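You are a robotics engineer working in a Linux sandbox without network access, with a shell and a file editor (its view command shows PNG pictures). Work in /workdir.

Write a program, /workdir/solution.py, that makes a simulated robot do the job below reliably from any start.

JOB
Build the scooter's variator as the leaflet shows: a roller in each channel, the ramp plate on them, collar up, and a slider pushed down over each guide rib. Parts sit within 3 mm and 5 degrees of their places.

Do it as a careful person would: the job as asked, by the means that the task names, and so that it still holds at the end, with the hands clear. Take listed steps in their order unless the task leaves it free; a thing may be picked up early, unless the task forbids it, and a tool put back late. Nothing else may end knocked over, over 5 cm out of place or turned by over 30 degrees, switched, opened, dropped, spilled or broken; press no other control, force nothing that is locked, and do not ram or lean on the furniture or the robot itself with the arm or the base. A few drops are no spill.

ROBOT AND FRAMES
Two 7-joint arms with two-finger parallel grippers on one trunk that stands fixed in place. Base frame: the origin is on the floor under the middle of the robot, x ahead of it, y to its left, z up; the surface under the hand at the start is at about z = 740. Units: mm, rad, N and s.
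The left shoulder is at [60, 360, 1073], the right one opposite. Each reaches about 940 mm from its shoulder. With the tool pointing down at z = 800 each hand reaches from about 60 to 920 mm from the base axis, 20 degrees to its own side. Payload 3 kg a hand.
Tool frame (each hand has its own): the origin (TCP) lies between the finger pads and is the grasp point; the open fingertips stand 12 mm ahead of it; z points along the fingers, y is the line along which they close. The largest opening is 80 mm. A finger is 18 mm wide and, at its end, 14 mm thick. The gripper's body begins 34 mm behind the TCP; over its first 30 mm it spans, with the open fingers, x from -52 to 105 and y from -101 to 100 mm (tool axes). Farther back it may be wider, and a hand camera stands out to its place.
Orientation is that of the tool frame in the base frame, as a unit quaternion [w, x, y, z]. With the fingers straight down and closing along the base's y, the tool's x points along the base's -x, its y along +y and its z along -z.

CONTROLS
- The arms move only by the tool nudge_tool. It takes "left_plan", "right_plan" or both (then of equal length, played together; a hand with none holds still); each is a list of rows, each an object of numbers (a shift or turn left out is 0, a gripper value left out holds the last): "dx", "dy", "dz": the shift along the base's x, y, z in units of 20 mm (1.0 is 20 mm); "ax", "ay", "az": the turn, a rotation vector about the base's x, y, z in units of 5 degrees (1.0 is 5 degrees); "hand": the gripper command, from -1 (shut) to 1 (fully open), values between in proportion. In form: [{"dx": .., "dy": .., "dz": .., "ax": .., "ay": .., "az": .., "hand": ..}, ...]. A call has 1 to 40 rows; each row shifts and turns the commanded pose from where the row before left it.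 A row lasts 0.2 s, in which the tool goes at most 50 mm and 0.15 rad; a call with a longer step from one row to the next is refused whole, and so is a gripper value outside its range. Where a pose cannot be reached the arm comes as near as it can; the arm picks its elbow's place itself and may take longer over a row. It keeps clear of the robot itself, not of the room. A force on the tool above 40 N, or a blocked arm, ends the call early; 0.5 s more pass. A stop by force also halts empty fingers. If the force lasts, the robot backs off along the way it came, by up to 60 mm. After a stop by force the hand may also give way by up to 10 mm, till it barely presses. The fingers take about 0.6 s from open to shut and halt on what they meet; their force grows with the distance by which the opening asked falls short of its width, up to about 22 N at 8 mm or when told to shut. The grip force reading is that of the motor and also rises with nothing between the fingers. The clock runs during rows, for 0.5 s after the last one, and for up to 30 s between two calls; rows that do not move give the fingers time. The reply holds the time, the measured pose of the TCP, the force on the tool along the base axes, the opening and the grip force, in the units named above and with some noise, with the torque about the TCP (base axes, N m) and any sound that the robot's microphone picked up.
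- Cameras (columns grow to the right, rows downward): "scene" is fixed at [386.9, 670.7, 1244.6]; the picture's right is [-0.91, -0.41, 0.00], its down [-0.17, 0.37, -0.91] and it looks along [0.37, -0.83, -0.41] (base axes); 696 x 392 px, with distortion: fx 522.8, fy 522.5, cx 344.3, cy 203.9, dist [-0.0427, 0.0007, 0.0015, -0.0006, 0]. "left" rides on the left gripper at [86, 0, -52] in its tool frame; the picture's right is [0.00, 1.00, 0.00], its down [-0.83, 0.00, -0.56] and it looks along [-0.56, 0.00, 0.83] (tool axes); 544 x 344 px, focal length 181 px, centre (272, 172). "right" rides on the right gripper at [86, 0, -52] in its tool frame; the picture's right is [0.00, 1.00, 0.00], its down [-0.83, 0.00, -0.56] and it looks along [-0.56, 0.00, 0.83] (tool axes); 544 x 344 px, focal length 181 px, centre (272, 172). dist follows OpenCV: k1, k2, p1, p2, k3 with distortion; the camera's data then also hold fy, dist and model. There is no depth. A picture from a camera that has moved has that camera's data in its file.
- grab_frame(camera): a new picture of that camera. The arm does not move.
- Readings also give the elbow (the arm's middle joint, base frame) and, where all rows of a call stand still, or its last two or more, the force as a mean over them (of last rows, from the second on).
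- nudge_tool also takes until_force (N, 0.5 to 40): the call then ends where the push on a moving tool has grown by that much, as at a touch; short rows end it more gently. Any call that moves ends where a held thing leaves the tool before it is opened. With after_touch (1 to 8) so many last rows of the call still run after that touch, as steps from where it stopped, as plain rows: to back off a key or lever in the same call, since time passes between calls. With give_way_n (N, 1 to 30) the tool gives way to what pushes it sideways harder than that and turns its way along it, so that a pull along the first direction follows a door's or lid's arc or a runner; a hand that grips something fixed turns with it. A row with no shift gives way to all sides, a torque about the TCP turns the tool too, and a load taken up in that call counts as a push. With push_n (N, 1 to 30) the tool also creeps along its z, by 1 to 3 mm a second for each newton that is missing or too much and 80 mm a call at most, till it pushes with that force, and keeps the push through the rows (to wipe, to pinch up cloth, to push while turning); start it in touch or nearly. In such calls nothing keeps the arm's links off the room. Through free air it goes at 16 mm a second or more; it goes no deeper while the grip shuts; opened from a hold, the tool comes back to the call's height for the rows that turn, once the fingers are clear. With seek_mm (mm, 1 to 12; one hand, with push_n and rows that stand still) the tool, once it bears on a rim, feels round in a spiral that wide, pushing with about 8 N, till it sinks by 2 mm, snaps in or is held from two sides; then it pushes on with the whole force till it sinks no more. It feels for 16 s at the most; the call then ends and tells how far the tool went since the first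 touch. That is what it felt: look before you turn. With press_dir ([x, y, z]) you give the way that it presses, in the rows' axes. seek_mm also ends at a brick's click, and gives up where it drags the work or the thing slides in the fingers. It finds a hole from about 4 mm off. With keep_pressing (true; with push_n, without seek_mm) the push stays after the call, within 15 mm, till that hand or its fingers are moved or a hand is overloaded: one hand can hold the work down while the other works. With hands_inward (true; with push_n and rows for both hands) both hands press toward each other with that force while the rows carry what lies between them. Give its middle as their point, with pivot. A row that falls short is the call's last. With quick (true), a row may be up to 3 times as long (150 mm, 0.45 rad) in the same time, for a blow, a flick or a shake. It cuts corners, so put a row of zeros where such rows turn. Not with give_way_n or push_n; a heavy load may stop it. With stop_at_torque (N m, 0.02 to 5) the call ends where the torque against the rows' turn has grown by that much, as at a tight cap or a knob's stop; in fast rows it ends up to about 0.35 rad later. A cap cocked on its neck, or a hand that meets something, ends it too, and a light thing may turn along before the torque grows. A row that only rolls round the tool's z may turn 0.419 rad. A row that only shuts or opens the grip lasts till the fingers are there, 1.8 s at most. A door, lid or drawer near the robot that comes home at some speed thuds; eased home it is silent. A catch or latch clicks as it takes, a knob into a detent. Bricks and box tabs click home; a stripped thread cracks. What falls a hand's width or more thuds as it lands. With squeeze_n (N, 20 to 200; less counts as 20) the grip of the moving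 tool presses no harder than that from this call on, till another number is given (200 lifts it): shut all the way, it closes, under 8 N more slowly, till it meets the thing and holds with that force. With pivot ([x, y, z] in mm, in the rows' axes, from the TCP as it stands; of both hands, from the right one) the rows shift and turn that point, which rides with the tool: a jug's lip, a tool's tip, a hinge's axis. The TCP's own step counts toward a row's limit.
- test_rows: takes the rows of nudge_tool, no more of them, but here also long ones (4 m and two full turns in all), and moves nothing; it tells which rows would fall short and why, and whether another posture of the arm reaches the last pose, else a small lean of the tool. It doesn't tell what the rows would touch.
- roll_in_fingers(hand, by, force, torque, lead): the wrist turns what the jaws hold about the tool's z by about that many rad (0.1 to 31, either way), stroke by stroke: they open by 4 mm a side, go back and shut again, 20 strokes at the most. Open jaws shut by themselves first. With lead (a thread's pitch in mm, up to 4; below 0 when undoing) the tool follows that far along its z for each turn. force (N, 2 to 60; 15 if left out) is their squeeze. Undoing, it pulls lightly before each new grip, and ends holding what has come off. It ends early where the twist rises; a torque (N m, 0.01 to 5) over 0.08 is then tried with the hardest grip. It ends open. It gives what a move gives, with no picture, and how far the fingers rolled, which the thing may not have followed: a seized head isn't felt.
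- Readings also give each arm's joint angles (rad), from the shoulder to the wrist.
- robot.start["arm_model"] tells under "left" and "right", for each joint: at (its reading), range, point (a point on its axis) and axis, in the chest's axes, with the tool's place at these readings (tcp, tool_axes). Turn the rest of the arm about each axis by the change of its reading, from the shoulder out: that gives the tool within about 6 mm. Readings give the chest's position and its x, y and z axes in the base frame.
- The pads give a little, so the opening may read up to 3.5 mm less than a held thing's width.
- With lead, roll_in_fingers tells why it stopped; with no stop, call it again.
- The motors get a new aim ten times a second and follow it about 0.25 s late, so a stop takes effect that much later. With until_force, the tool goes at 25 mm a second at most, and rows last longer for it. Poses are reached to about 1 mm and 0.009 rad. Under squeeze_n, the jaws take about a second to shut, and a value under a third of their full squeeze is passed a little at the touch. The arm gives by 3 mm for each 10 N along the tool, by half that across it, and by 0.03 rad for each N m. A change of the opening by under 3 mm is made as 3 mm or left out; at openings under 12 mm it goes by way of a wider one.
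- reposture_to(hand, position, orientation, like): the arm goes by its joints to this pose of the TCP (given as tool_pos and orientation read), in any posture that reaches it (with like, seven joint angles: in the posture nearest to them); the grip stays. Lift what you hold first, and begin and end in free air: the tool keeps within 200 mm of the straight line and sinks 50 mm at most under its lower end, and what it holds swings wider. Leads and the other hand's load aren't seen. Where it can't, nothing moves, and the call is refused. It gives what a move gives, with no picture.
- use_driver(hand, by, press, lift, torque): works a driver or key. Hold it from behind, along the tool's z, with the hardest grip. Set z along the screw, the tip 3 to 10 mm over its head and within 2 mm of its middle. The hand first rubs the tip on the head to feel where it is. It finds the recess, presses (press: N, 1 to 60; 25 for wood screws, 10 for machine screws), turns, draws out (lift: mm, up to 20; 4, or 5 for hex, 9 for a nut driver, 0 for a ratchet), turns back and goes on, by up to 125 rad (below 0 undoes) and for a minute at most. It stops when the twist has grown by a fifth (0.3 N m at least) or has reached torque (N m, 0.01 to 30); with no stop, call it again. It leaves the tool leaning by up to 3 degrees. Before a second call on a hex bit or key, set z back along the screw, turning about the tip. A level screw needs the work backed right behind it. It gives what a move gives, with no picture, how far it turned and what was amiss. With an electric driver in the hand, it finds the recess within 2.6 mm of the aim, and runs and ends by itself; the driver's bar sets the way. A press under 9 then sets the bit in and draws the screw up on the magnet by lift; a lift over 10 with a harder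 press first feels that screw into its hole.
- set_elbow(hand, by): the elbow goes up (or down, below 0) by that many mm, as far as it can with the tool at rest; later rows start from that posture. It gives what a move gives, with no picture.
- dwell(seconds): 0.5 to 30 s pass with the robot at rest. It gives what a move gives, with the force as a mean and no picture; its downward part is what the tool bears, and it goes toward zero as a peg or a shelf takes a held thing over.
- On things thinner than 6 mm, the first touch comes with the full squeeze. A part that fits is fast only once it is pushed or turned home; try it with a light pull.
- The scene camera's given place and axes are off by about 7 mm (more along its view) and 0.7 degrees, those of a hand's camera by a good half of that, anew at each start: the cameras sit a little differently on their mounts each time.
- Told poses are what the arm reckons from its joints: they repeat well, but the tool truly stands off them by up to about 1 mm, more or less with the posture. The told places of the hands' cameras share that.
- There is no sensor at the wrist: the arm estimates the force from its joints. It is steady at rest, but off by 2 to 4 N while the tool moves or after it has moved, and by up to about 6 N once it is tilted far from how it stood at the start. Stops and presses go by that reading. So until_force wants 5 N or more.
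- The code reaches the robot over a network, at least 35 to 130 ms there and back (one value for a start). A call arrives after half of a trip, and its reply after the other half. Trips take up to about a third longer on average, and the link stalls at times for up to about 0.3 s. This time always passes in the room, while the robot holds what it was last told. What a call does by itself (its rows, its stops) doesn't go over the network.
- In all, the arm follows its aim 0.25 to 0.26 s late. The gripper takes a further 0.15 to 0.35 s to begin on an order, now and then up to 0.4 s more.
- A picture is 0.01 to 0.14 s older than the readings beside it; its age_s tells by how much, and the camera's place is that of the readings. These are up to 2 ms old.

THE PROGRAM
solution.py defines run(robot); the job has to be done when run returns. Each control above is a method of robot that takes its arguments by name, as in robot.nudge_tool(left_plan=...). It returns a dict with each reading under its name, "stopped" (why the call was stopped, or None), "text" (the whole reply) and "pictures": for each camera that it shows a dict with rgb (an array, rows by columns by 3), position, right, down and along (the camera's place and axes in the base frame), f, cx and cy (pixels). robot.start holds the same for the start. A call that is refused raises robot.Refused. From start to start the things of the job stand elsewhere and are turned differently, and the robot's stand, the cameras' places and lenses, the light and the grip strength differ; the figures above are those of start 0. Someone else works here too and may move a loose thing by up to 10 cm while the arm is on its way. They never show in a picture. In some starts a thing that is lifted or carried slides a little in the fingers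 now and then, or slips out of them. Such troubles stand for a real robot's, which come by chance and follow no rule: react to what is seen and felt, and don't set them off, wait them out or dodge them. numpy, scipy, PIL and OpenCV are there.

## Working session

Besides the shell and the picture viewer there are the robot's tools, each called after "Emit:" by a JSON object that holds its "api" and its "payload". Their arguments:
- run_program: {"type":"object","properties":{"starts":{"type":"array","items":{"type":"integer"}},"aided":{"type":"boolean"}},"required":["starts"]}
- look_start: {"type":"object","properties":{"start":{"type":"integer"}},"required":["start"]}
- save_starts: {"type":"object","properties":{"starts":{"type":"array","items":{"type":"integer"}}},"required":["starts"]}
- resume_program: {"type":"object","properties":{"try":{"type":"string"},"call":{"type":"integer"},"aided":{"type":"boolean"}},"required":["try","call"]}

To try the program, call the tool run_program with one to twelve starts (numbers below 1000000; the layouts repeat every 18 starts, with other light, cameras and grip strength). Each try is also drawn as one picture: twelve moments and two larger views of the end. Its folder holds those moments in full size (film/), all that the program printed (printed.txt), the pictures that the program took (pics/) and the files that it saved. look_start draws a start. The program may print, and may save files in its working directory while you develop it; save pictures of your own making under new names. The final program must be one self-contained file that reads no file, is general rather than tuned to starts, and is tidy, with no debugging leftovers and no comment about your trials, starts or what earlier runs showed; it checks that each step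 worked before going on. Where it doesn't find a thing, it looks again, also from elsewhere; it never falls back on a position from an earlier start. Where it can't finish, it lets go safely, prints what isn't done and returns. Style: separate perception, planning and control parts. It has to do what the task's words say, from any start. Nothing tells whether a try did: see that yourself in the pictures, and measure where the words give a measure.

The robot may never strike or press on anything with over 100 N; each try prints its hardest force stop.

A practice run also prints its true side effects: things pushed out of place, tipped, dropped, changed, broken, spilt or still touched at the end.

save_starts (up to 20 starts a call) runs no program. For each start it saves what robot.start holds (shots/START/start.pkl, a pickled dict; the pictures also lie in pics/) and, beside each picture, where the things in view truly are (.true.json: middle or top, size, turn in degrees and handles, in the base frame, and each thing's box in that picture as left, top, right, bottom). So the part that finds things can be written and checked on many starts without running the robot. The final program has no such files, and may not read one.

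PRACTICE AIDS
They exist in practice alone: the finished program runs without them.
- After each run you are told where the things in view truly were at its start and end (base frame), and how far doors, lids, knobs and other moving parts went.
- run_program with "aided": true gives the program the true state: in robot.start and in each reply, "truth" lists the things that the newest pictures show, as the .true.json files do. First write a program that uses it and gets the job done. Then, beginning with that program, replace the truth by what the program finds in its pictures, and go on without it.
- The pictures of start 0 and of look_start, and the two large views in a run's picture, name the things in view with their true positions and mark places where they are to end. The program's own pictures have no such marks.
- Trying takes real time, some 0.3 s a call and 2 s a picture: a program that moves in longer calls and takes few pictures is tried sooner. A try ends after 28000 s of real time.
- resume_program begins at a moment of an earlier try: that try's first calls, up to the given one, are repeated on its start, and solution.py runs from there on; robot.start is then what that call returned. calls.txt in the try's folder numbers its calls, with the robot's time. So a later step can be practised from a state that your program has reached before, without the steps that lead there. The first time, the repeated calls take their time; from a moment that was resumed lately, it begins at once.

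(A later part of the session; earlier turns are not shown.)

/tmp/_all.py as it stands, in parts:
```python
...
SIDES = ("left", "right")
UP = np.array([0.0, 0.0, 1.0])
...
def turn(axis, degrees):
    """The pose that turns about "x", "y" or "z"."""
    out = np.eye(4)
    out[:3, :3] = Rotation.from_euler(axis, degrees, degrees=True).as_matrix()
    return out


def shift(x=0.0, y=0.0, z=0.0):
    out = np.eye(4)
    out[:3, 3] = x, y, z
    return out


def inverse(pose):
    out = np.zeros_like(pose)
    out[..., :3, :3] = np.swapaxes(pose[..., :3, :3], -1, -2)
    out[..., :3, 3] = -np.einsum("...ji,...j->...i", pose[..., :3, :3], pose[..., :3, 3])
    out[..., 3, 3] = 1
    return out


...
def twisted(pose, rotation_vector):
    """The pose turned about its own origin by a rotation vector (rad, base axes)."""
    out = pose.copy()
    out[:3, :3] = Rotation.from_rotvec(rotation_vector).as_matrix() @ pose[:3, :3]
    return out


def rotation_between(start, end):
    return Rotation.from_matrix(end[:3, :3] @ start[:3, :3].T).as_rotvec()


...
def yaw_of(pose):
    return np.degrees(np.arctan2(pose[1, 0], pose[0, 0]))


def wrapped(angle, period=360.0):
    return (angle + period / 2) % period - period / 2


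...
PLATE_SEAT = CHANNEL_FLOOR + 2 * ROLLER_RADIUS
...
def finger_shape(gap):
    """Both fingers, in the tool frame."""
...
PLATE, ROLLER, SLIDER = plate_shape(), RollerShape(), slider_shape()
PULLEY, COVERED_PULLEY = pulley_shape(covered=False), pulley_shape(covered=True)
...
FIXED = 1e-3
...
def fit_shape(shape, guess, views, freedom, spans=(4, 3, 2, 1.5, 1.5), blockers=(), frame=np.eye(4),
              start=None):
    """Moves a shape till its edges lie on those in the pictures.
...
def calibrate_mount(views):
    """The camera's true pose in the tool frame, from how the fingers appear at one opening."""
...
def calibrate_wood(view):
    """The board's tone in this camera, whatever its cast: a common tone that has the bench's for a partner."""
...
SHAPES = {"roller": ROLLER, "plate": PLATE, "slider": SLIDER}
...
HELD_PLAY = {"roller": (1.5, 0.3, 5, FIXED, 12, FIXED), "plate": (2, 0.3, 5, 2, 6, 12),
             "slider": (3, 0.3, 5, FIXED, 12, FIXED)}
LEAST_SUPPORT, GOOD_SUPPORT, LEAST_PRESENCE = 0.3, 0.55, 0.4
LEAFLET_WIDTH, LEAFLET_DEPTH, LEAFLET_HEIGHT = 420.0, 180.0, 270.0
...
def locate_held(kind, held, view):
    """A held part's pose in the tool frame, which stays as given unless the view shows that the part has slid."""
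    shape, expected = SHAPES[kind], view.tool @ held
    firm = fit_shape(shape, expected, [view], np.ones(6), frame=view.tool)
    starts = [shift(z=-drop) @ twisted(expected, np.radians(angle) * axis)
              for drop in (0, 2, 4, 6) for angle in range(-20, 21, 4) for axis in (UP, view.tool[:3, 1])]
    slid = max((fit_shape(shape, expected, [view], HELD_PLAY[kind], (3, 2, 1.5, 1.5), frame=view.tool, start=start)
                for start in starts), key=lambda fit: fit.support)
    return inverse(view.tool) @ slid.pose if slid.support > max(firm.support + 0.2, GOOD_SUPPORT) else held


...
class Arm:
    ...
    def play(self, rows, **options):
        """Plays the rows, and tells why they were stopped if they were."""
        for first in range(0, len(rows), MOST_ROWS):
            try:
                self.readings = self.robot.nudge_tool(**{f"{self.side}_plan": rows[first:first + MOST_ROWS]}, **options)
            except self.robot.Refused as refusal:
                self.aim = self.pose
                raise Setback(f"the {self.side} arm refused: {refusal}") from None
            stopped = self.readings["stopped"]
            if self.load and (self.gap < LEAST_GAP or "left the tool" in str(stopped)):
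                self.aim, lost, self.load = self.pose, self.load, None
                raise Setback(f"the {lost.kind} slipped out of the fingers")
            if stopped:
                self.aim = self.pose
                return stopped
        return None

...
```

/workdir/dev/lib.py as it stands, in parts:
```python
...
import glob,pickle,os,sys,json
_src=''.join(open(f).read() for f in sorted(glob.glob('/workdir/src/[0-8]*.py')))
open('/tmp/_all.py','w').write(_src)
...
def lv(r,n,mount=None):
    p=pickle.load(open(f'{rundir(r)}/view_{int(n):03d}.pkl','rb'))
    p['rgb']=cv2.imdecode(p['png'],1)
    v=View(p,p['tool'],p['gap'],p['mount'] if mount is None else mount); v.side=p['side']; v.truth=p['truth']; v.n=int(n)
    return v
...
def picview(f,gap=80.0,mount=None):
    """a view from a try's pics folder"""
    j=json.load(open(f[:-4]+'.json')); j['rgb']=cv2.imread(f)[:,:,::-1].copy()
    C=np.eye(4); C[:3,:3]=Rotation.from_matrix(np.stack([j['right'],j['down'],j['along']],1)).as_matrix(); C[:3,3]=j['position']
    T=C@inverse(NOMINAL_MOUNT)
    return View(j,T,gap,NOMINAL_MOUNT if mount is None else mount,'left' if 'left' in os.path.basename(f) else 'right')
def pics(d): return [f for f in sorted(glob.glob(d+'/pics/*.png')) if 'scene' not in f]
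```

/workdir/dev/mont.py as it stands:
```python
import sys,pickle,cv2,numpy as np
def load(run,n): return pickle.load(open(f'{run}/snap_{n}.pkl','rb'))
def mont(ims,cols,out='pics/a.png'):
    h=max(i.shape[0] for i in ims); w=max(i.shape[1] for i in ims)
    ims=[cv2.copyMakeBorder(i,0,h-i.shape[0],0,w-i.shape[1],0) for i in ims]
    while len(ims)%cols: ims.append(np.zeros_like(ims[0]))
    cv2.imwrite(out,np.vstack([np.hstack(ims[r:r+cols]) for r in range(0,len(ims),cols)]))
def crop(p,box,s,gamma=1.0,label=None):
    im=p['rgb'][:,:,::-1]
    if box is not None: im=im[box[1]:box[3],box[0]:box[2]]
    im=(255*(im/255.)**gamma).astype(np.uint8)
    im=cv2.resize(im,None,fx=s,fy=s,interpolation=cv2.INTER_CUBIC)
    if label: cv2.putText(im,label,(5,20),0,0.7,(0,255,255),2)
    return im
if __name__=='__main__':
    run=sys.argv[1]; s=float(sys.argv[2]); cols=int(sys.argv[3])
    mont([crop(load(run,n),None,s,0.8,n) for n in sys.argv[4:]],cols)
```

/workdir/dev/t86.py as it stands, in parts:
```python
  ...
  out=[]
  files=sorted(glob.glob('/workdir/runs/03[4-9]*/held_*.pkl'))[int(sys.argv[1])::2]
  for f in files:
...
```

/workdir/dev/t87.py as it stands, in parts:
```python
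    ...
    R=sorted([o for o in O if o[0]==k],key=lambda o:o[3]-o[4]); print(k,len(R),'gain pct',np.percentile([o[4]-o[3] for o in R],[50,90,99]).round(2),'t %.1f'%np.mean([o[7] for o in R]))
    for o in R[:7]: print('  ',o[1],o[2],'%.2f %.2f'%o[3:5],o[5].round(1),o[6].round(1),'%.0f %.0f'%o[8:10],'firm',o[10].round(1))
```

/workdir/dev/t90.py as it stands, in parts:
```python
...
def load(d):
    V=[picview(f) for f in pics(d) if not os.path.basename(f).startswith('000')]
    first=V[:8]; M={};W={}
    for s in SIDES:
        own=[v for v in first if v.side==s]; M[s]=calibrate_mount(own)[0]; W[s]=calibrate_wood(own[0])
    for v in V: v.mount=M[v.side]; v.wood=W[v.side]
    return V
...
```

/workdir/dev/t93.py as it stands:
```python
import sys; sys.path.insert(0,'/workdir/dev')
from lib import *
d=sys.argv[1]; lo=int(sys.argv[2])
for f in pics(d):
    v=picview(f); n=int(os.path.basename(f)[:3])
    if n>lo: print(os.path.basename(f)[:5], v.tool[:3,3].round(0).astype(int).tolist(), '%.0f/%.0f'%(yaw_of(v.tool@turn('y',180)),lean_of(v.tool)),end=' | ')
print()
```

View /workdir/dev/o.png

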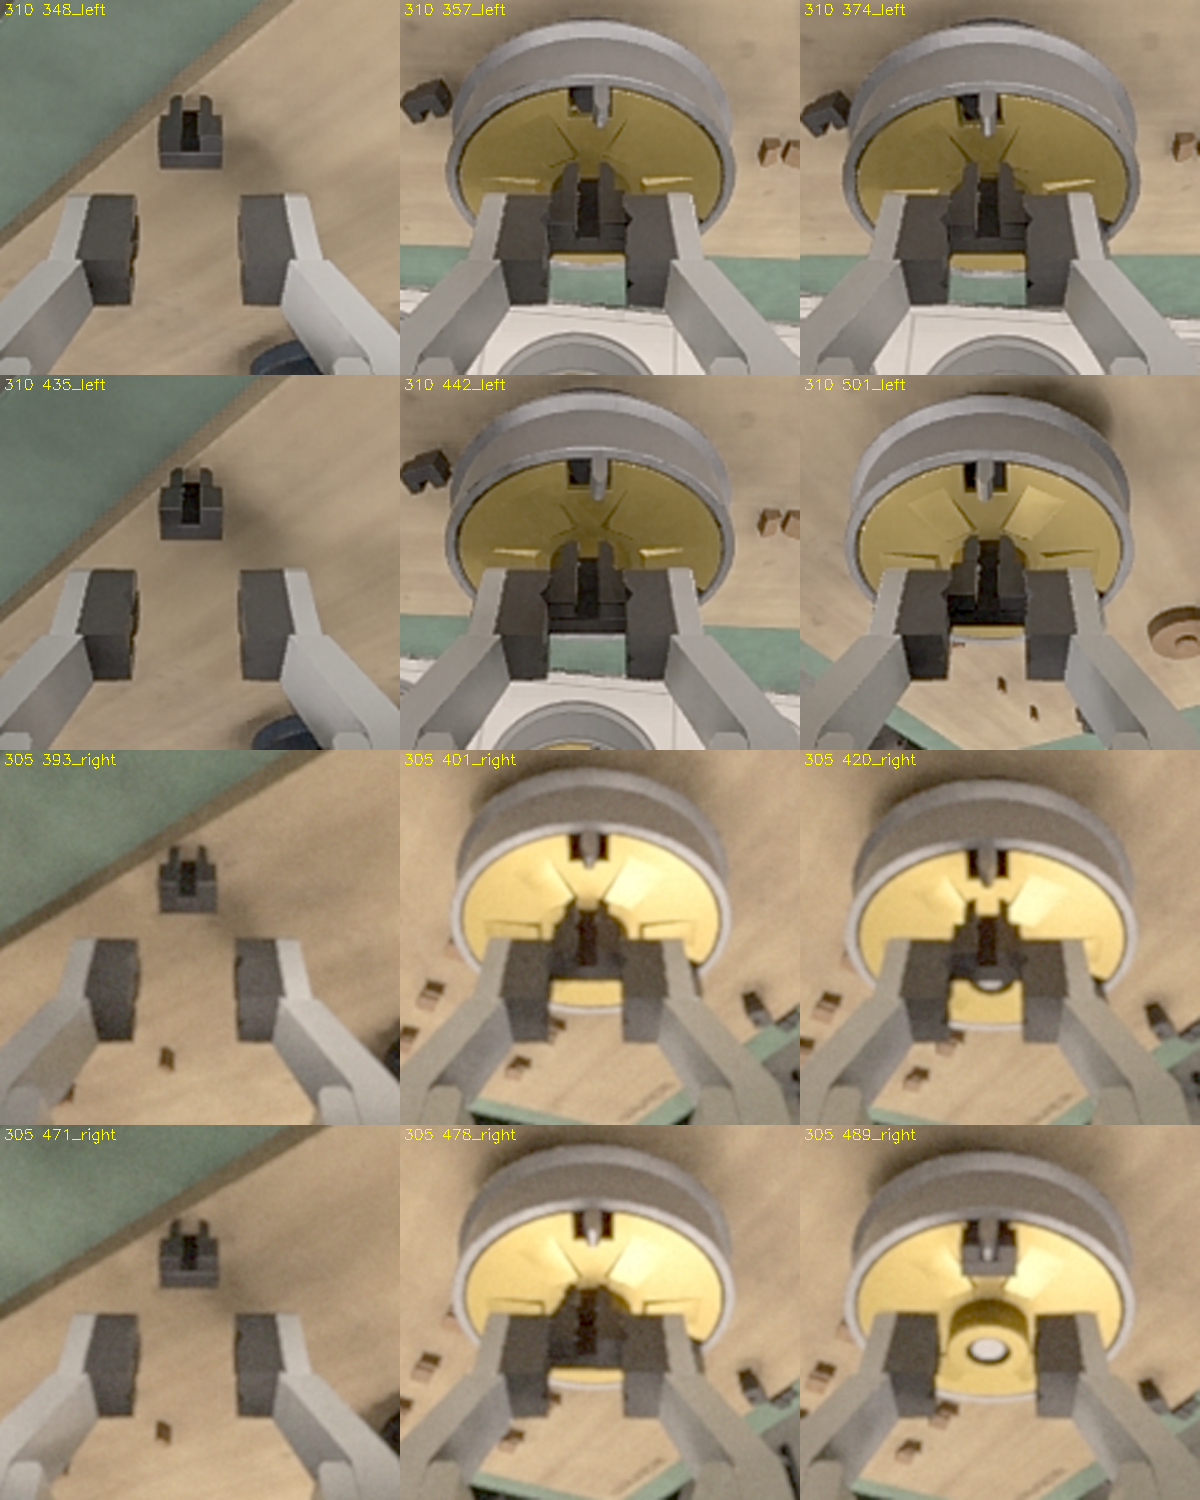

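```bash
cd /workdir && python dev/t93.py runs/049_start310 215 | cut -c1-900; python - <<'E'
import sys; sys.path.insert(0,'dev')
from lib import *
ims=[]
F=[f for f in pics('runs/049_start310') if 225<int(os.path.basename(f)[:3])<310]
for f in F[-12:]:
    im=cv2.imread(f)[70:300,152:392]; im=(255*(im/255.)**0.55).astype(np.uint8); im=cv2.resize(im,None,fx=1.65,fy=1.65,interpolation=cv2.INTER_CUBIC); cv2.putText(im,os.path.basename(f),(3,14),0,0.5,(0,255,255),1); ims.append(im)
while len(ims)<12: ims.append(ims[0]*0)
cv2.imwrite('dev/o.png',np.vstack([np.hstack(ims[i:i+4]) for i in (0,4,8)]))
E
```

```text
222_l [749, 60, 834] -30/-0 | 231_l [749, 61, 850] -30/0 | 235_l [779, 115, 821] 75/-35 | 239_l [786, 88, 841] 75/-15 | 243_r [804, -118, 807] 70/6 | 251_r [769, 48, 869] 30/6 | 261_r [770, 48, 857] 30/6 | 265_r [714, 20, 831] -180/-25 | 268_r [713, 76, 832] 180/-25 | 272_r [643, -126, 789] 160/0 | 275_r [619, -193, 789] 160/-0 | 278_r [683, -177, 802] 41/-0 | 288_r [732, 47, 860] -176/0 | 297_r [734, 47, 868] -176/-0 | 304_r [715, 20, 830] -180/-25 | 308_r [714, 76, 831] 180/-25 | 311_r [673, -73, 871] -0/-20 | 315_r [749, -73, 866] 180/-25 | 319_l [672, 119, 871] -0/-20 | 322_l [672, 309, 871] 0/-20 | 325_l [748, 309, 866] 180/-25 | 329_l [748, 119, 865] 180/-25 | 334_r [769, -217, 789] 0/0 | 337_r [769, -147, 789] 0/-0 | 342_l [663, 148, 790] -20/-0 | 345_l [639, 81, 789] -20/0 | 348_l [599, 132, 800] -47/-0 | 357_l [730, 46, 858] 4/-0 | 374_l [731, 49, 854] -1/0 | 385_l [713, 77, 830
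```

View /workdir/dev/o.png

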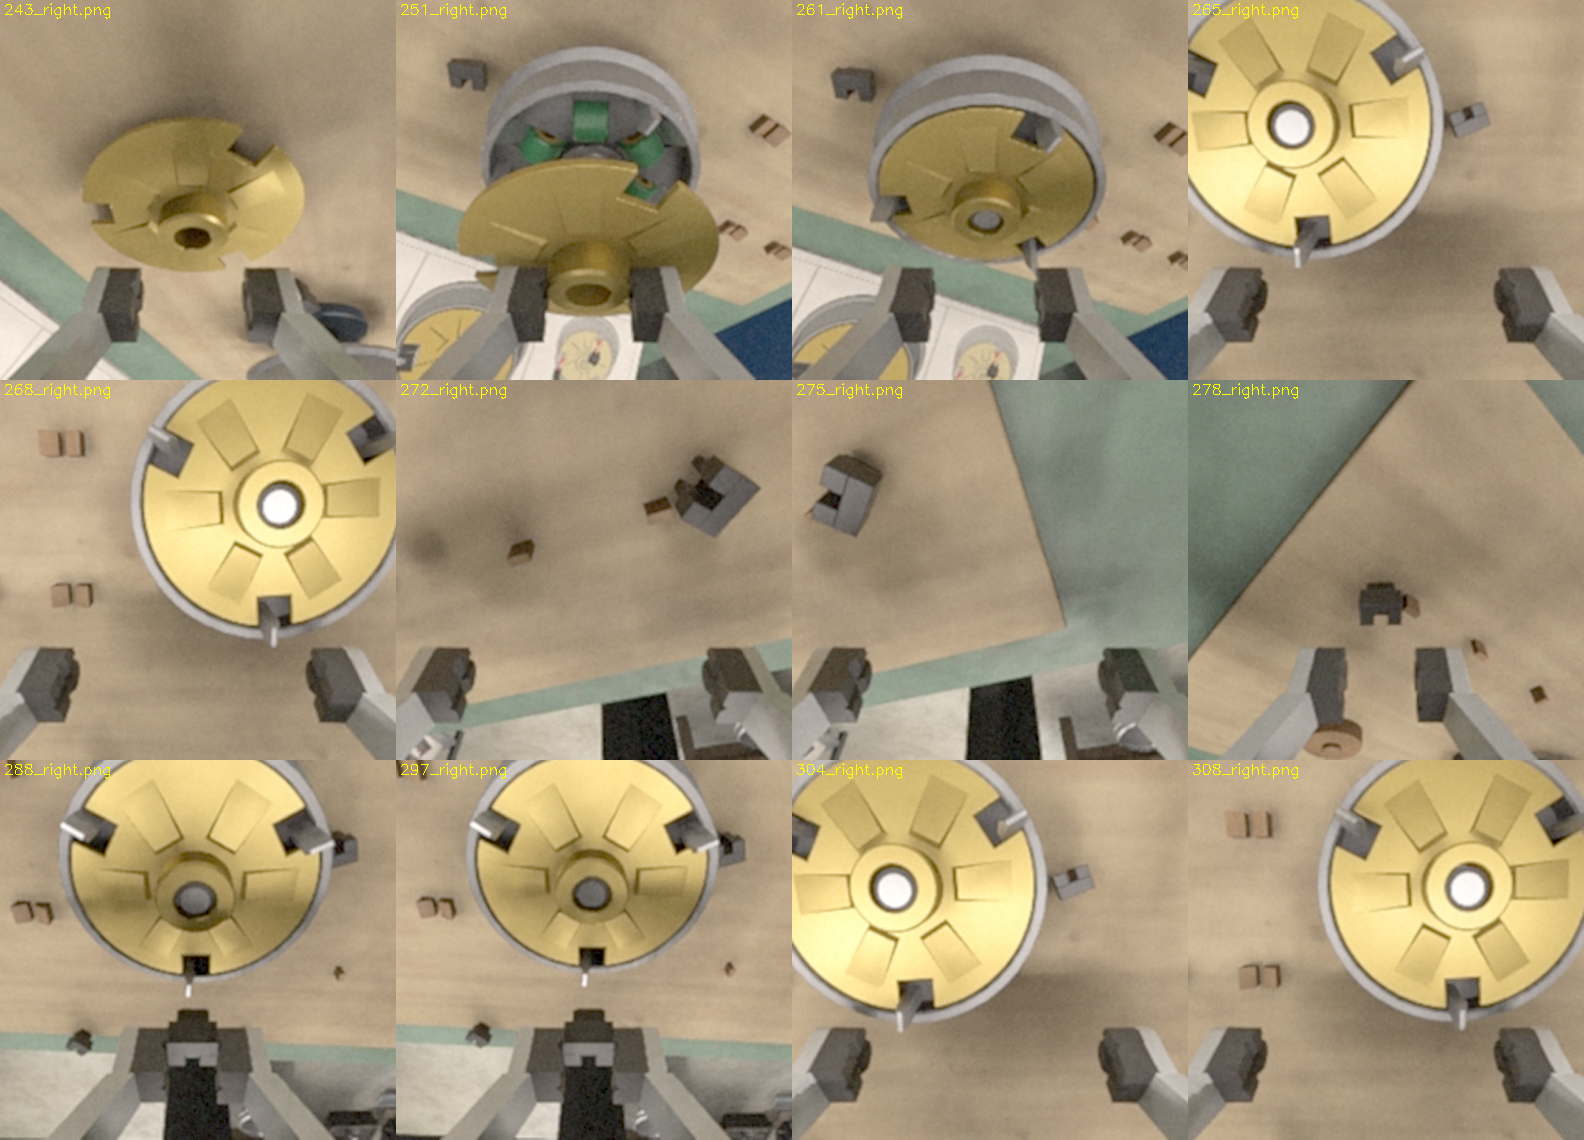

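```bash
cd /workdir && cat runs/0{32,33,35,39,40,41,48,49}_*/printed.txt | grep Setback | sed 's/(stopped.*//' | sort | uniq -c | sort -rn; cat > dev/t94.py <<'E'
import sys; sys.path.insert(0,'/workdir/dev')
from lib import *
d='runs/049_start310'
F=[f for f in pics(d) if not os.path.basename(f).startswith('000')]
V={int(os.path.basename(f)[:3]):picview(f) for f in F}
first=list(V.values())[:8]; M={};W={}
for s in SIDES:
    own=[v for v in first if v.side==s]; M[s]=calibrate_mount(own)[0]; W[s]=calibrate_wood(own[0])
for v in V.values(): v.mount=M[v.side]; v.wood=W[v.side]
def gap(v,g): v.gap=g; v.fingers=finger_shape(g)
gap(V[243],34); gap(V[251],27); gap(V[261],34)
def best(shape,P,vs,free,angles=range(-8,9,2),bl=()):
    return [ (round(yaw_of(f.pose),1),round(f.support,2)) for f in sorted((fit_shape(shape,P,vs,free,(3,2,1.5,1.5),bl,start=P@turn('z',a)) for a in angles),key=lambda f:-f.support)[:4]]
P=shift(804,-115,764)@turn('z',100)
print('pick',best(PLATE,P,[V[243]],(3,3,.3,FIXED,FIXED,10)), 'tool',yaw_of(V[243].tool@turn('y',180)))
T=V[251].tool
P=shift(*(T[:3,3]+[0,0,-18]))@turn('z',60)
print('hand',best(PLATE,P,[V[251]],(3,3,3,3,3,10)),'tool',yaw_of(T@turn('y',180)))
U=shift(769,49,754.3)@turn('z',60)
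print('pulley under',best(PULLEY,U,[V[251]],(3,3,.7,FIXED,FIXED,10),bl=[(PLATE,P)]))
for vs in ([261],[265,268],[288],[304,308],[357],[385,389]):
    vs=[V[i] for i in vs]
    if len(vs)==1 and vs[0] is not V[261]: gap(vs[0],16)
    print('covered',best(COVERED_PULLEY,U,vs,(3,3,.7,FIXED,FIXED,15))[:2],'bare',best(PULLEY,U,vs,(3,3,.7,FIXED,FIXED,15),bl=[(PLATE,U@shift(z=PLATE_SEAT))])[:2],'plate',best(PLATE,U@shift(z=PLATE_SEAT),vs,(3,3,.7,FIXED,FIXED,15),bl=[(PULLEY,U)])[:2])
E
timeout 560 python -u dev/t94.py | sed 's/np.float64//g'
```

```text
     19 Setback: the slider is no longer where it was.
     17 Setback: the fingers did not get hold of the slider.
     11 Setback: the roller slipped out of the fingers.
     10 Setback: the slider slipped out of the fingers.
      9 Setback: the slider did not go down its rib.
      8 Setback: the plate did not go down onto the rollers.
      8 Setback: the board is not in sight.
      6 Setback: the plate slipped out of the fingers.
      4 Setback: there is no way to take hold of the slider.
      3 Setback: the slider did not go over its rib.
      1 Setback: the roller is no longer where it was.
      1 Setback: the roller does not sit in its place.
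      1 Setback: the right hand was held up 
      1 Setback: the plate is stuck.
      1 Setback: the left hand was held up 
      1 Setback: the hand touched something on its way down to the slider.
pick [((99.7), (0.66)), ((99.7), (0.66)), ((99.7), (0.66)), ((99.7), (0.66))] tool 69.98158808093044
hand [((64.6), (0.55)), ((64.4), (0.53)), ((64.6), (0.51)), ((62.4), (0.47))] tool 30.120930222128116
pulley under [((59.9), (0.5)), ((59.9), (0.5)), ((59.9), (0.5)), ((59.8), (0.5))]
covered [((59.6), (0.58)), ((59.6), (0.58))] bare [((59.8), (0.59)), ((59.8), (0.59))] plate [((64.6), (0.52)), ((64.6), (0.52))]
covered [((63.9), (0.56)), ((63.9), (0.56))] bare [((59.8), (0.57)), ((59.8), (0.57))] plate [((64.4), (0.43)), ((64.4), (0.43))]
covered [((63.9), (0.5)), ((63.9), (0.5))] bare [((59.9), (0.6)), ((59.8), (0.6))] plate [((63.9), (0.81)), ((63.9), (0.81))]
covered [((63.8), (0.58)), ((63.8), (0.58))] bare [((59.8), (0.61)), ((59.8), (0.6))] plate [((63.9), (0.8)), ((63.9), (0.79))]
covered [((59.7), (0.64)), ((59.7), (0.64))] bare [((59.8), (0.76)), ((59.7), (0.76))] plate [((63.1), (0.46)), ((63.2), (0.46))]
covered [((60.0), (0.67)), ((64.2), (0.67))] bare [((60.0), (0.61)), ((60.0), (0.61))] plate [((64.2), (0.79)), ((64.2), (0.79))]
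```

```bash
cd /workdir && cat > dev/t95.py <<'E'
import sys; sys.path.insert(0,'/workdir/dev')
from lib import *
want=sys.argv[1]
for d in sys.argv[2:]:
    r=os.path.basename(d).replace('_start','_')
    for f in sorted(glob.glob(d+'/held_*.pkl')):
        h=pickle.load(open(f,'rb'))
        if h['kind']!=want: continue
        n=int(f.split('_')[-1][:-4]); view=lv(r,n); held=h['held']; kind=want
        shape, expected = SHAPES[kind], view.tool @ held
        firm = fit_shape(shape, expected, [view], np.ones(6), frame=view.tool)
        starts = [shift(z=-drop) @ twisted(expected, np.radians(angle) * axis)
              for drop in (0, 2, 4, 6) for angle in range(-20, 21, 4) for axis in (UP, view.tool[:3, 1])]
        slid = max((fit_shape(shape, expected, [view], HELD_PLAY[kind], (3, 2, 1.5, 1.5), frame=view.tool, start=start)
                for start in starts), key=lambda fit: fit.support)
        H=inverse(view.tool)@slid.pose
        print(r,n,'%.2f %.2f'%(firm.support,slid.support),(H-held)[:3,3].round(1),np.degrees(rotation_between(held,H)).round(1),flush=True)
E
(timeout 560 python -u dev/t95.py plate runs/048* runs/050* runs/033* > /tmp/a.txt 2>&1 &  timeout 560 python -u dev/t95.py plate runs/039* runs/035* runs/032* > /tmp/b.txt 2>&1; wait); cat /tmp/a.txt /tmp/b.txt | sed 's/  */ /g; s/-0\. /0 /g; s/0\. /0 /g' | paste - - | cut -c1-150
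```

```text
048_1019 241 0.73 0.74 [ 0.2 0 -0.2] [ 0.3 -0.3 -0.1]	048_1032 249 0.69 0.69 [ 0.1 0 -0.1] [0 0.1 0.1]
048_1038 248 0.70 0.70 [ 0.8 0.1 0 ] [-0.1 0.4 -0.1]	048_1056 251 0.66 0.66 [-0.4 0.1 -0.1] [ 0.2 -0.3 -0.2]
048_1062 242 0.63 0.63 [-0.4 0.1 0.1] [0 0 -0.1]	048_1067 219 0.61 0.61 [-0.2 0.2 0 ] [-0.4 -0.3 0 ]
048_1077 268 0.70 0.70 [0 0 -0.1] [-0.6 -0.2 -0.2]	048_1086 237 0.88 0.88 [ 0.4 0 -0.3] [0 0.2 0.1]
048_1096 280 0.57 0.57 [0 0 0.1] [0 0 0.2]	048_1104 273 0.84 0.84 [ 0.4 0.1 -0.2] [-0.3 -0.2 0 ]
048_1109 244 0.57 0.57 [ 0.1 0.1 -0.2] [-0.1 -0.1 -0.2]	048_214 215 0.65 0.65 [-0.1 0.1 -0.2] [ 0.3 0.1 -0.5]
050_305 238 0.67 0.68 [-0.3 0.1 0.1] [ 0 -0.3 -0.1]	050_308 286 0.70 0.70 [-0.1 0 0 ] [ 0.6 -0.2 -0.2]
050_308 349 0.67 0.67 [-0.4 0 0.2] [ 0.2 -0.1 0.4]	050_310 219 0.61 0.62 [ 0.4 0.1 -0.1] [ 0.3 -0.2 0 ]
039_125 236 0.70 0.70 [-0.4 0 0 ] [-0.1 -0.5 -0.2]	039_126 256 0.84 0.84 [-0.1 0 0 ] [0.2 0.2 0 ]
039_127 201 0.66 0.66 [-0.1 0 -0.1] [ 0.1 0 0.3]	039_128 223 0.61 0.61 [-0.2 0 0 ] [ 0 -0.2 0 ]
039_129 333 0.81 0.82 [0 0 0.1] [ 0.3 0.2 -0.1]	039_130 218 0.75 0.75 [-0.2 0.1 -0.1] [ 0 0.3 -0.3]
039_131 223 0.65 0.65 [ 0 0 -0.4] [ 0.3 -0.6 0.2]	039_132 278 0.74 0.74 [ 0.5 0 0.1] [ 0.3 0.2 -0.2]
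039_135 222 0.66 0.67 [ 0.2 -0.1 -0.1] [ 0.1 -0.2 0.1]	039_136 210 0.77 0.77 [-0.1 0.1 -0.2] [-0.1 -0.4 0.1]
039_137 236 0.66 0.66 [ 0.1 0.2 -0.1] [ 0.1 0 -0.2]	039_142 212 0.72 0.72 [-0.1 0.1 -0.1] [-0.1 0 -0.2]
035_112 212 0.75 0.75 [ 0 -0.1 -0.4] [ 0.3 -0.1 -0.3]	035_113 219 0.71 0.71 [0 0 0.2] [ 0.2 -0.1 0.3]
035_114 246 0.50 0.50 [-0.9 -0.2 0.5] [-0.6 -0.4 -0.5]	035_115 233 0.68 0.68 [ 0.2 0 -0.3] [-0.4 -0.1 0.1]
035_116 245 0.59 0.60 [ 0.1 -0.1 0 ] [-0.1 -0.3 -0.1]	035_117 227 0.72 0.71 [ 0 0 -0.3] [-0.1 -0.3 0 ]
035_118 218 0.71 0.71 [ 0.3 0 0 ] [ 0.3 -0.1 0.6]	035_119 331 0.66 0.65 [ 0.1 0 -0.2] [0.4 0 0 ]
035_120 446 0.69 0.69 [ 0 0 -0.3] [0.1 0.3 0.2]	035_121 279 0.47 0.52 [ 0.2 0 -0.2] [ 0.1 -2.9 -0.2]
035_122 209 0.65 0.65 [ 0.3 0 -0.3] [ 0.2 -0.1 0.1]	035_124 210 0.75 0.75 [ 0.4 0 -0.2] [0.2 0 0.1]
032_36 269 0.66 0.66 [ 0.1 0.2 0 ] [-0.3 -0.3 0 ]	032_39 215 0.82 0.82 [ 0.1 0.2 -0.1] [-0.3 -0.3 -0.4]
032_41 214 0.70 0.70 [-0.1 0.1 -0.1] [ 0 -0.1 0.1]	032_44 237 0.70 0.70 [0.1 0 0 ] [ 0 -0.2 -0.2]
032_46 214 0.72 0.73 [-0.1 0.1 -0.1] [-0.4 -0.2 -0.1]	032_47 224 0.70 0.71 [-0.4 0.2 0.1] [-0.4 -0.3 0.4]
032_49 357 0.84 0.83 [ 0.3 0.1 -0.2] [ 0.2 0.2 0 ]	032_52 214 0.72 0.71 [ 0 0.2 -0.2] [ 0.1 -0.2 -0.2]
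032_53 319 0.68 0.68 [ 0.2 0 -0.2] [ 0.2 0.1 -0.5]	032_56 220 0.62 0.62 [-0.1 0.1 -0.1] [ 0.1 -0.2 0.4]
032_60 221 0.63 0.64 [-0.1 0 0 ] [-0.3 -0.1 -0.2]	032_61 220 0.71 0.72 [-0.1 0.1 -0.3] [0 -0.5 0 ]
```

```bash
cd /workdir && (timeout 560 python -u dev/t95.py slider runs/048* runs/050* runs/033* runs/034* runs/039* runs/035* runs/032* > /tmp/a.txt 2>&1 &  timeout 560 python -u dev/t95.py roller runs/048* runs/050* runs/039* > /tmp/b.txt 2>&1; wait); python - <<'E'
import re,numpy as np
for f in ('/tmp/a.txt','/tmp/b.txt'):
    L=[l for l in open(f) if '[' in l]; A=np.array([[float(x) for x in re.findall(r'-?\d+\.\d*',l)] for l in L])
    gain=A[:,1]-A[:,0]; print(f,len(L),'gain pct',np.percentile(gain,[50,90,97]).round(2),'sup pct',np.percentile(A[:,1],[0,3,50]))
    for l,a,g in sorted(zip(L,A.tolist(),gain),key=lambda t:-t[2]):
        if g>0.06: print('  ',re.sub(' +',' ',l.strip()))
E
```

```text
/tmp/a.txt 172 gain pct [0.   0.02 0.05] sup pct [0.18 0.43 0.66]
   035_117 424 0.23 0.82 [4.1 0.1 1.1] [-0. 1.5 0. ]
   035_117 355 0.37 0.87 [5.2 0.1 1.6] [ 0. 1.7 -0. ]
   035_117 278 0.45 0.81 [4.2 0.1 2.2] [ 0. -1.1 0. ]
   035_124 262 0.40 0.63 [-0.1 -0.2 3.7] [ 0. 0.8 -0. ]
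/tmp/b.txt 162 gain pct [0.01 0.06 0.11] sup pct [0.38 0.5  0.73]
   039_136 146 0.29 0.76 [ 0.7 -0.4 4. ] [ 0. -0. -0.]
   039_126 123 0.16 0.63 [0.5 0. 2.5] [0. 0. 0.]
   039_127 89 0.51 0.72 [-0.2 0.1 -0.4] [ 0. 0. -0.]
   039_127 140 0.50 0.63 [ 0.8 -0. 4.1] [ 0. 0. -0.]
   050_308 163 0.56 0.68 [0.9 0.3 1.9] [-0. 0. 0.]
   048_1032 118 0.65 0.76 [-1.8 0. 0.8] [-0. -0. 0.]
   048_1062 183 0.68 0.78 [-2. 0.1 0.8] [ 0. -0. -0.]
   039_125 165 0.74 0.83 [-2.3 -0.3 1.2] [ 0. 0. -0.]
   050_308 262 0.60 0.68 [ 1.7 -0.3 -2.8] [ 0. -0. -0.]
   039_137 185 0.70 0.78 [-3.4 0.4 1.2] [-0. 0. -0.]
   048_1038 224 0.74 0.82 [-2.6 -0.3 1.9] [-0. -0. -0.]
   048_1062 137 0.74 0.82 [-2.8 -0.1 1.4] [-0. 0. 0.]
   048_1086 166 0.61 0.69 [-1. 0.3 0.7] [ 0. -0. 0.]
   048_1104 201 0.65 0.73 [-2.3 -0.2 1.3] [-0. -0. -0.]
   048_214 130 0.59 0.66 [-1.9 0.2 0.9] [ 0. -0. 0.]
```

```bash
cd /workdir && cat > dev/t96.py <<'E'
import sys; sys.path.insert(0,'/workdir/dev')
from lib import *
def load(d):
    F=[f for f in pics(d) if not os.path.basename(f).startswith('000')]
    V={int(os.path.basename(f)[:3]):picview(f) for f in F}
    first=list(V.values())[:8]; M={};W={}
    for s in SIDES:
        own=[v for v in first if v.side==s]; M[s]=calibrate_mount(own)[0]; W[s]=calibrate_wood(own[0])
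    for v in V.values(): v.mount=M[v.side]; v.wood=W[v.side]
    return V
def gap(v,g): v.gap=g; v.fingers=finger_shape(g)
def test(kind,held,view):
    shape, expected = SHAPES[kind], view.tool @ held
    firm = fit_shape(shape, expected, [view], np.ones(6), frame=view.tool)
    starts = [shift(z=-drop) @ twisted(expected, np.radians(angle) * axis)
          for drop in (0, 2, 4, 6) for angle in range(-20, 21, 4) for axis in (UP, view.tool[:3, 1])]
    slid = max((fit_shape(shape, expected, [view], HELD_PLAY[kind], (3, 2, 1.5, 1.5), frame=view.tool, start=start)
            for start in starts), key=lambda fit: fit.support)
    H=inverse(view.tool)@slid.pose
    print('%.2f %.2f'%(firm.support,slid.support),H[:3,3].round(1),np.degrees(rotation_between(held,H)).round(1),flush=True)
if __name__=='__main__':
    V=load('runs/049_start305')
    for n in (401,420,478,505,669):
        v=V[n]; gap(v,15.8)
        held=inverse(v.tool)@shift(*(v.tool[:3,3]-[0,0,13.3]))@turn('z',yaw_of(v.tool@turn('y',180))+(180 if n!=505 else 180))
        test('slider',held,v)
    V=load('runs/049_start310'); v=V[251]; gap(v,27)
    test('plate',inverse(v.tool)@shift(*(v.tool@[0,0,18,1])[:3])@turn('z',60),v)
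E
timeout 560 python -u dev/t96.py; sed -n '385,412p' runs/049_start305/calls.txt | tr '\n' ';' | sed 's/nudge_tool/n/g'
```

```text
0.31 0.53 [ 0.1  0.1 16. ] [ 0.   0.6 -0. ]
0.41 0.64 [-0.5  0.1 16.4] [ 0.   0.8 -0. ]
0.51 0.50 [ 0.7  0.2 12. ] [0.  0.1 0. ]
0.27 0.36 [ 3.1 -0.1  7.1] [ -0.  -46.8  -0. ]
0.24 0.31 [-3.9 -0.  17.3] [-0.  27.3 -0. ]
0.26 0.63 [ 1.9  0.  19.9] [ 0.2  0.1 -4.2]
385 781.4 s n;386 782.5 s dwell;387 782.6 s grab_frame;388 790.8 s n;389 792.0 s dwell;390 792.1 s grab_frame;391 794.8 s n;392 795.8 s dwell;393 795.9 s grab_frame;394 802.4 s n;395 803.5 s dwell;396 803.6 s grab_frame;397 806.5 s n;398 807.5 s dwell;399 807.6 s grab_frame;400 814.1 s n;401 819.2 s n;402 820.3 s dwell;403 820.4 s grab_frame;404 826.9 s n;405 828.0 s dwell;406 828.0 s grab_frame;407 837.5 s n;408 838.6 s dwell;409 838.7 s grab_frame;410 840.5 s n;411 841.6 s dwell;412 841.7 s grab_frame;
```

```bash
cd /workdir && python - <<'E'
import re,numpy as np
L=[l for l in open('/tmp/a.txt') if '[' in l]; A=np.array([[float(x) for x in re.findall(r'-?\d+\.\d*',l)] for l in L])
ok=A[:,1]>0.45
print(ok.sum(),np.percentile(A[ok][:,[2,3,4,6]],[3,16,50,84,97],axis=0).round(2))
for l,a in zip(L,A):
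    if np.hypot(a[2],a[4])>1.2 or abs(a[6])>3 or a[1]<0.45: print('  ',re.sub(' +',' ',l.strip()))
E
```

```text
160 [[-0.9  -0.2  -1.9  -2.3 ]
 [-0.4  -0.1  -1.26 -1.2 ]
 [ 0.2   0.   -0.65  0.2 ]
 [ 0.8   0.1  -0.    1.36]
 [ 1.82  0.2   1.17  2.82]]
   048_1019 274 0.39 0.39 [-0.6 0.2 -0.6] [0. 1. 0.]
   048_1038 274 0.67 0.71 [-2. 0.3 1.6] [-0. 6.7 -0. ]
   048_1038 298 0.72 0.70 [ 0.3 0.1 -1.2] [ 0. -0.1 -0. ]
   048_1038 345 0.70 0.71 [ 1.1 0.1 -1.7] [ 0. 1.1 -0. ]
   048_1056 301 0.54 0.55 [ 1.5 0.2 -1.9] [-0. -2.3 -0. ]
   048_1062 295 0.40 0.41 [ 0.7 0.1 -1.7] [0. 0.4 0. ]
   048_1096 347 0.17 0.18 [ 1.3 -0.1 -1.7] [0. 0.6 0. ]
   048_1109 279 0.43 0.44 [ 0.4 0.2 -0.6] [ 0. -1. -0.]
   048_214 454 0.66 0.70 [ 0.3 -0.1 -1.5] [ 0. 2.1 -0. ]
   050_305 276 0.74 0.75 [ 1.3 0.1 -1.6] [-0. -0.6 0. ]
   050_310 289 0.43 0.44 [ 0.8 0.2 -0.9] [-0. 0.5 0. ]
   034_100 285 0.76 0.78 [ 0.5 -0. -1.1] [-0. -1.7 0. ]
   034_101 452 0.65 0.68 [ 0.8 0. -1.3] [ 0. 13.7 0. ]
   034_106 278 0.59 0.60 [ 1.8 -0. -1.2] [-0. 0.1 0. ]
   034_106 389 0.76 0.78 [ 0.5 -0. -1.2] [ 0. 2.2 -0. ]
   034_107 265 0.53 0.55 [ 1.8 0.2 -1.9] [-0. 0.3 0. ]
   034_107 325 0.66 0.65 [ 2.1 0.2 -2. ] [ 0. -0.9 -0. ]
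   034_108 472 0.53 0.54 [ 1.2 0. -1. ] [-0. -1.6 0. ]
   039_125 270 0.81 0.80 [ 1.1 0. -1.5] [ 0. 0.8 -0. ]
   039_127 228 0.58 0.58 [ 0.8 -0. -0.9] [ 0. -1.4 0. ]
   039_128 295 0.63 0.62 [ 0.5 -0. -1.3] [ 0. 0.2 -0. ]
   039_129 391 0.68 0.67 [ 0.5 0.1 -1.3] [0. 1.2 0. ]
   039_130 283 0.40 0.44 [ 2. -0.4 -1.3] [-0. 2. 0.]
   039_131 251 0.36 0.35 [ 1. 0.3 -0.4] [-0. -2.7 0. ]
   039_136 267 0.48 0.49 [ 1. 0. -1.4] [ 0. -3.2 -0. ]
   039_137 453 0.66 0.65 [ 1.3 -0. -1.2] [ 0. -1. -0.]
   035_112 240 0.55 0.54 [ 0.7 0. -1.1] [ 0. -0.8 -0. ]
   035_112 308 0.64 0.65 [ 1.1 -0. -0.7] [-0. 0.9 0. ]
   035_113 247 0.54 0.54 [ 0.4 0.3 -1.3] [ 0. 2.5 -0. ]
   035_113 268 0.49 0.50 [ 0.7 -0.1 -1.3] [ 0. 0.2 -0. ]
   035_114 299 0.59 0.60 [ 0.9 -0. -1.6] [ 0. -0.7 -0. ]
   035_114 321 0.43 0.43 [-0.3 0.1 -0.6] [-0. 0.6 0. ]
   035_115 263 0.80 0.81 [ 1.1 0. -1.7] [0. 0.9 0. ]
   035_117 278 0.45 0.81 [4.2 0.1 2.2] [ 0. -1.1 0. ]
   035_117 355 0.37 0.87 [5.2 0.1 1.6] [ 0. 1.7 -0. ]
   035_117 424 0.23 0.82 [4.1 0.1 1.1] [-0. 1.5 0. ]
   035_117 496 0.77 0.77 [ 0.7 0. -1. ] [-0. 1.4 -0. ]
   035_119 401 0.78 0.78 [ 0.8 -0. -0.9] [-0. -0.1 0. ]
   035_120 472 0.43 0.43 [ 1.2 -0.1 -1. ] [0. 0.8 0. ]
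   035_120 494 0.49 0.50 [ 1.2 0. -1.4] [ 0. 2.7 -0. ]
   035_121 326 0.44 0.44 [-1. 0.6 0.8] [-0. -0.1 0. ]
   035_122 236 0.56 0.54 [ 0.5 0.1 -1.2] [ 0. 1. -0.]
   035_122 262 0.57 0.59 [ 1.3 -0. -1.6] [ 0. -0.2 -0. ]
   035_122 283 0.73 0.74 [ 0.8 0. -1.4] [ 0. 0.2 -0. ]
   035_124 262 0.40 0.63 [-0.1 -0.2 3.7] [ 0. 0.8 -0. ]
   035_124 328 0.69 0.71 [-1. -0.1 0.7] [ 0. 1.9 -0. ]
   032_36 344 0.36 0.36 [-1.2 0.3 0.8] [ 0. 3. -0.]
   032_41 262 0.45 0.47 [ 0.5 0.1 -1.2] [-0. -0.5 0. ]
   032_41 326 0.60 0.61 [ 0.6 0. -1.3] [ 0. 1.1 -0. ]
   032_46 307 0.76 0.79 [ 1.3 0.1 -2.2] [-0. 2.9 0. ]
   032_47 252 0.56 0.56 [ 0.5 -0. -2.1] [ 0. -0.3 0. ]
   032_47 272 0.77 0.78 [ 1.3 -0.1 -1.4] [ 0. -0.6 -0. ]
   032_49 531 0.72 0.72 [ 0.4 0.1 -1.2] [ 0. -0.1 -0. ]
   032_52 397 0.75 0.64 [-3.2 0.1 1.4] [0. 3. 0.]
   032_53 345 0.55 0.56 [ 1.1 0. -1.4] [-0. -1.1 -0. ]
   032_53 405 0.55 0.58 [ 1.9 0.1 -2. ] [-0. -2.9 0. ]
   032_60 298 0.50 0.50 [ 1. -0.1 -1.3] [-0. 1.2 0. ]
   032_61 356 0.63 0.64 [ 0.8 0.1 -1.3] [ 0. 0.9 -0. ]
```

```bash
cd /workdir && python - <<'E'
import glob
def sub(a,b):
    hits=[f for f in glob.glob('src/[0-8]*.py') if a in open(f).read()]
    assert len(hits)==1,(hits,a)
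    s=open(hits[0]).read(); assert s.count(a)==1; open(hits[0],'w').write(s.replace(a,b))
sub('''LEAST_SUPPORT, GOOD_SUPPORT, LEAST_PRESENCE''','''# The lead in support that it takes to believe in such a slide; the plate's fit is sure enough to need none.
SLIDE_LEAD = {"roller": 0.2, "plate": -0.05, "slider": 0.08}
LEAST_SUPPORT, GOOD_SUPPORT, LEAST_PRESENCE''')
sub('''    return inverse(view.tool) @ slid.pose if slid.support > max(firm.support + 0.2, GOOD_SUPPORT) else held
''','''    has_slid = slid.support > max(firm.support + SLIDE_LEAD[kind], 1.5 * LEAST_SUPPORT)
    return inverse(view.tool) @ slid.pose if has_slid else held
''')
E
cat > dev/t97.py <<'E'
import sys; sys.path.insert(0,'/workdir/dev')
from lib import *
import copy
for d in sys.argv[1:]:
    r=os.path.basename(d).replace('_start','_'); out=[]
    for f in sorted(glob.glob(d+'/held_*.pkl')):
        h=pickle.load(open(f,'rb'))
        if h['kind']!='slider': continue
        n=int(f.split('_')[-1][:-4]); view=lv(r,n); P=h['pulley']
        bl=[(SHAPES[k],P@p) for (k,_),p in h['seated'].items()]+[(SLIDER,view.tool@h['held'])]
        F=[fit_shape(PULLEY,P,[view],(FIXED,)*5+(10,),(2,1.5,1.5),bl,start=P@turn('z',a)) for a in (-6,-4,-2,0,2,4,6)]
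        b=max(F,key=lambda f:f.support)
        out.append('%d:%.1f'%(sum(k=='slider' for k,_ in h['seated']),wrapped(yaw_of(b.pose)-yaw_of(P))))
    print(r,' '.join(out),end=' | ',flush=True)
E
(timeout 560 python -u dev/t97.py runs/048* runs/050* runs/033* runs/034* > /tmp/a.txt 2>&1 &  timeout 560 python -u dev/t97.py runs/039* runs/035* runs/032* > /tmp/b.txt 2>&1; wait); cat /tmp/a.txt /tmp/b.txt
```

```text
048_1019 0:-0.3 1:1.4 2:0.2 | 048_1032 0:-0.3 1:0.3 2:-0.0 | 048_1038 0:-0.2 1:0.1 2:0.0 | 048_1056 0:-0.1 1:0.1 2:-0.1 | 048_1062 0:-0.2 1:0.5 2:0.1 | 048_1067 0:0.1 1:0.2 2:0.1 | 048_1077 0:-0.0 1:0.1 2:0.0 | 048_1086 0:-0.3 1:0.0 2:0.1 | 048_1096 0:0.2 1:0.2 2:0.1 | 048_1104 0:0.0 1:-0.2 2:-0.0 | 048_1109 0:-0.2 1:0.9 2:-0.0 | 048_214 0:-0.5 1:0.0 2:-0.1 | 050_305 0:-0.1 1:-0.4 2:-0.1 | 050_308  | 050_310 0:0.1 1:0.0 2:0.0 | 033_100  | 033_101  | 033_102  | 033_103  | 033_104  | 033_105  | 033_106  | 033_107  | 033_108  | 033_109  | 033_110  | 033_111  | 034_100 0:0.0 1:0.0 2:0.0 | 034_101 0:0.0 1:0.0 2:0.0 | 034_106 0:-0.0 1:-0.0 2:-0.0 | 034_107 0:-0.0 1:0.0 2:-0.0 | 034_108 0:0.0 1:-6.8 1:-0.0 1:0.1 2:-0.0 | 039_125 0:-0.0 1:-0.1 2:-0.0 | 039_126 0:0.1 1:0.1 2:-0.1 | 039_127 0:0.2 1:-0.1 2:-0.1 2:-0.2 | 039_128 0:-0.0 1:0.0 2:0.1 | 039_129 0:-0.1 1:-1.3 2:0.0 | 039_130 0:0.1 1:0.3 2:-0.1 | 039_131 0:0.2 1:0.2 2:0.1 | 039_132 0:-0.1 1:0.0 2:-0.0 | 039_135 0:0.4 1:0.0 2:-0.0 | 039_136 0:0.3 1:-0.1 2:-0.1 | 039_137 0:0.0 1:0.2 2:0.1 | 039_142 0:0.5 1:0.1 2:-0.1 | 035_112 0:0.2 1:0.0 2:-0.0 | 035_113 0:0.3 1:0.0 2:-0.1 | 035_114 0:-0.8 1:-0.2 2:-0.1 | 035_115 0:1.6 1:0.1 2:-0.2 | 035_116 0:-0.1 1:1.0 2:-0.0 | 035_117 0:0.1 1:-0.3 1:-0.3 2:-0.0 2:-0.0 2:-0.2 | 035_118 0:1.4 1:0.1 2:0.1 | 035_119 0:1.3 1:0.0 | 035_120 0:-0.4 1:0.1 2:0.1 | 035_121 0:0.1 1:0.6 2:0.2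 | 035_122 0:-0.1 1:-0.2 2:0.0 | 035_124 0:0.0 1:1.7 1:-0.0 2:0.1 | 032_36 0:-0.0 1:0.0 2:-0.0 | 032_39 0:-0.0 1:-0.0 2:0.0 | 032_41 0:0.0 1:0.0 2:0.0 | 032_44 0:-0.0 1:0.0 2:-0.0 | 032_46 0:0.0 1:-0.0 2:0.0 | 032_47 0:0.0 1:0.0 2:-1.0 | 032_49 0:0.0 1:-0.0 1:-0.0 2:-0.0 | 032_52 0:-0.0 1:0.0 2:-0.0 | 032_53 0:0.0 1:0.0 2:0.1 | 032_56 0:-0.0 1:-0.0 2:-0.0 | 032_60 0:0.0 1:0.0 2:0.0 | 032_61 0:1.6 1:-0.0 2:-0.0 | 
```

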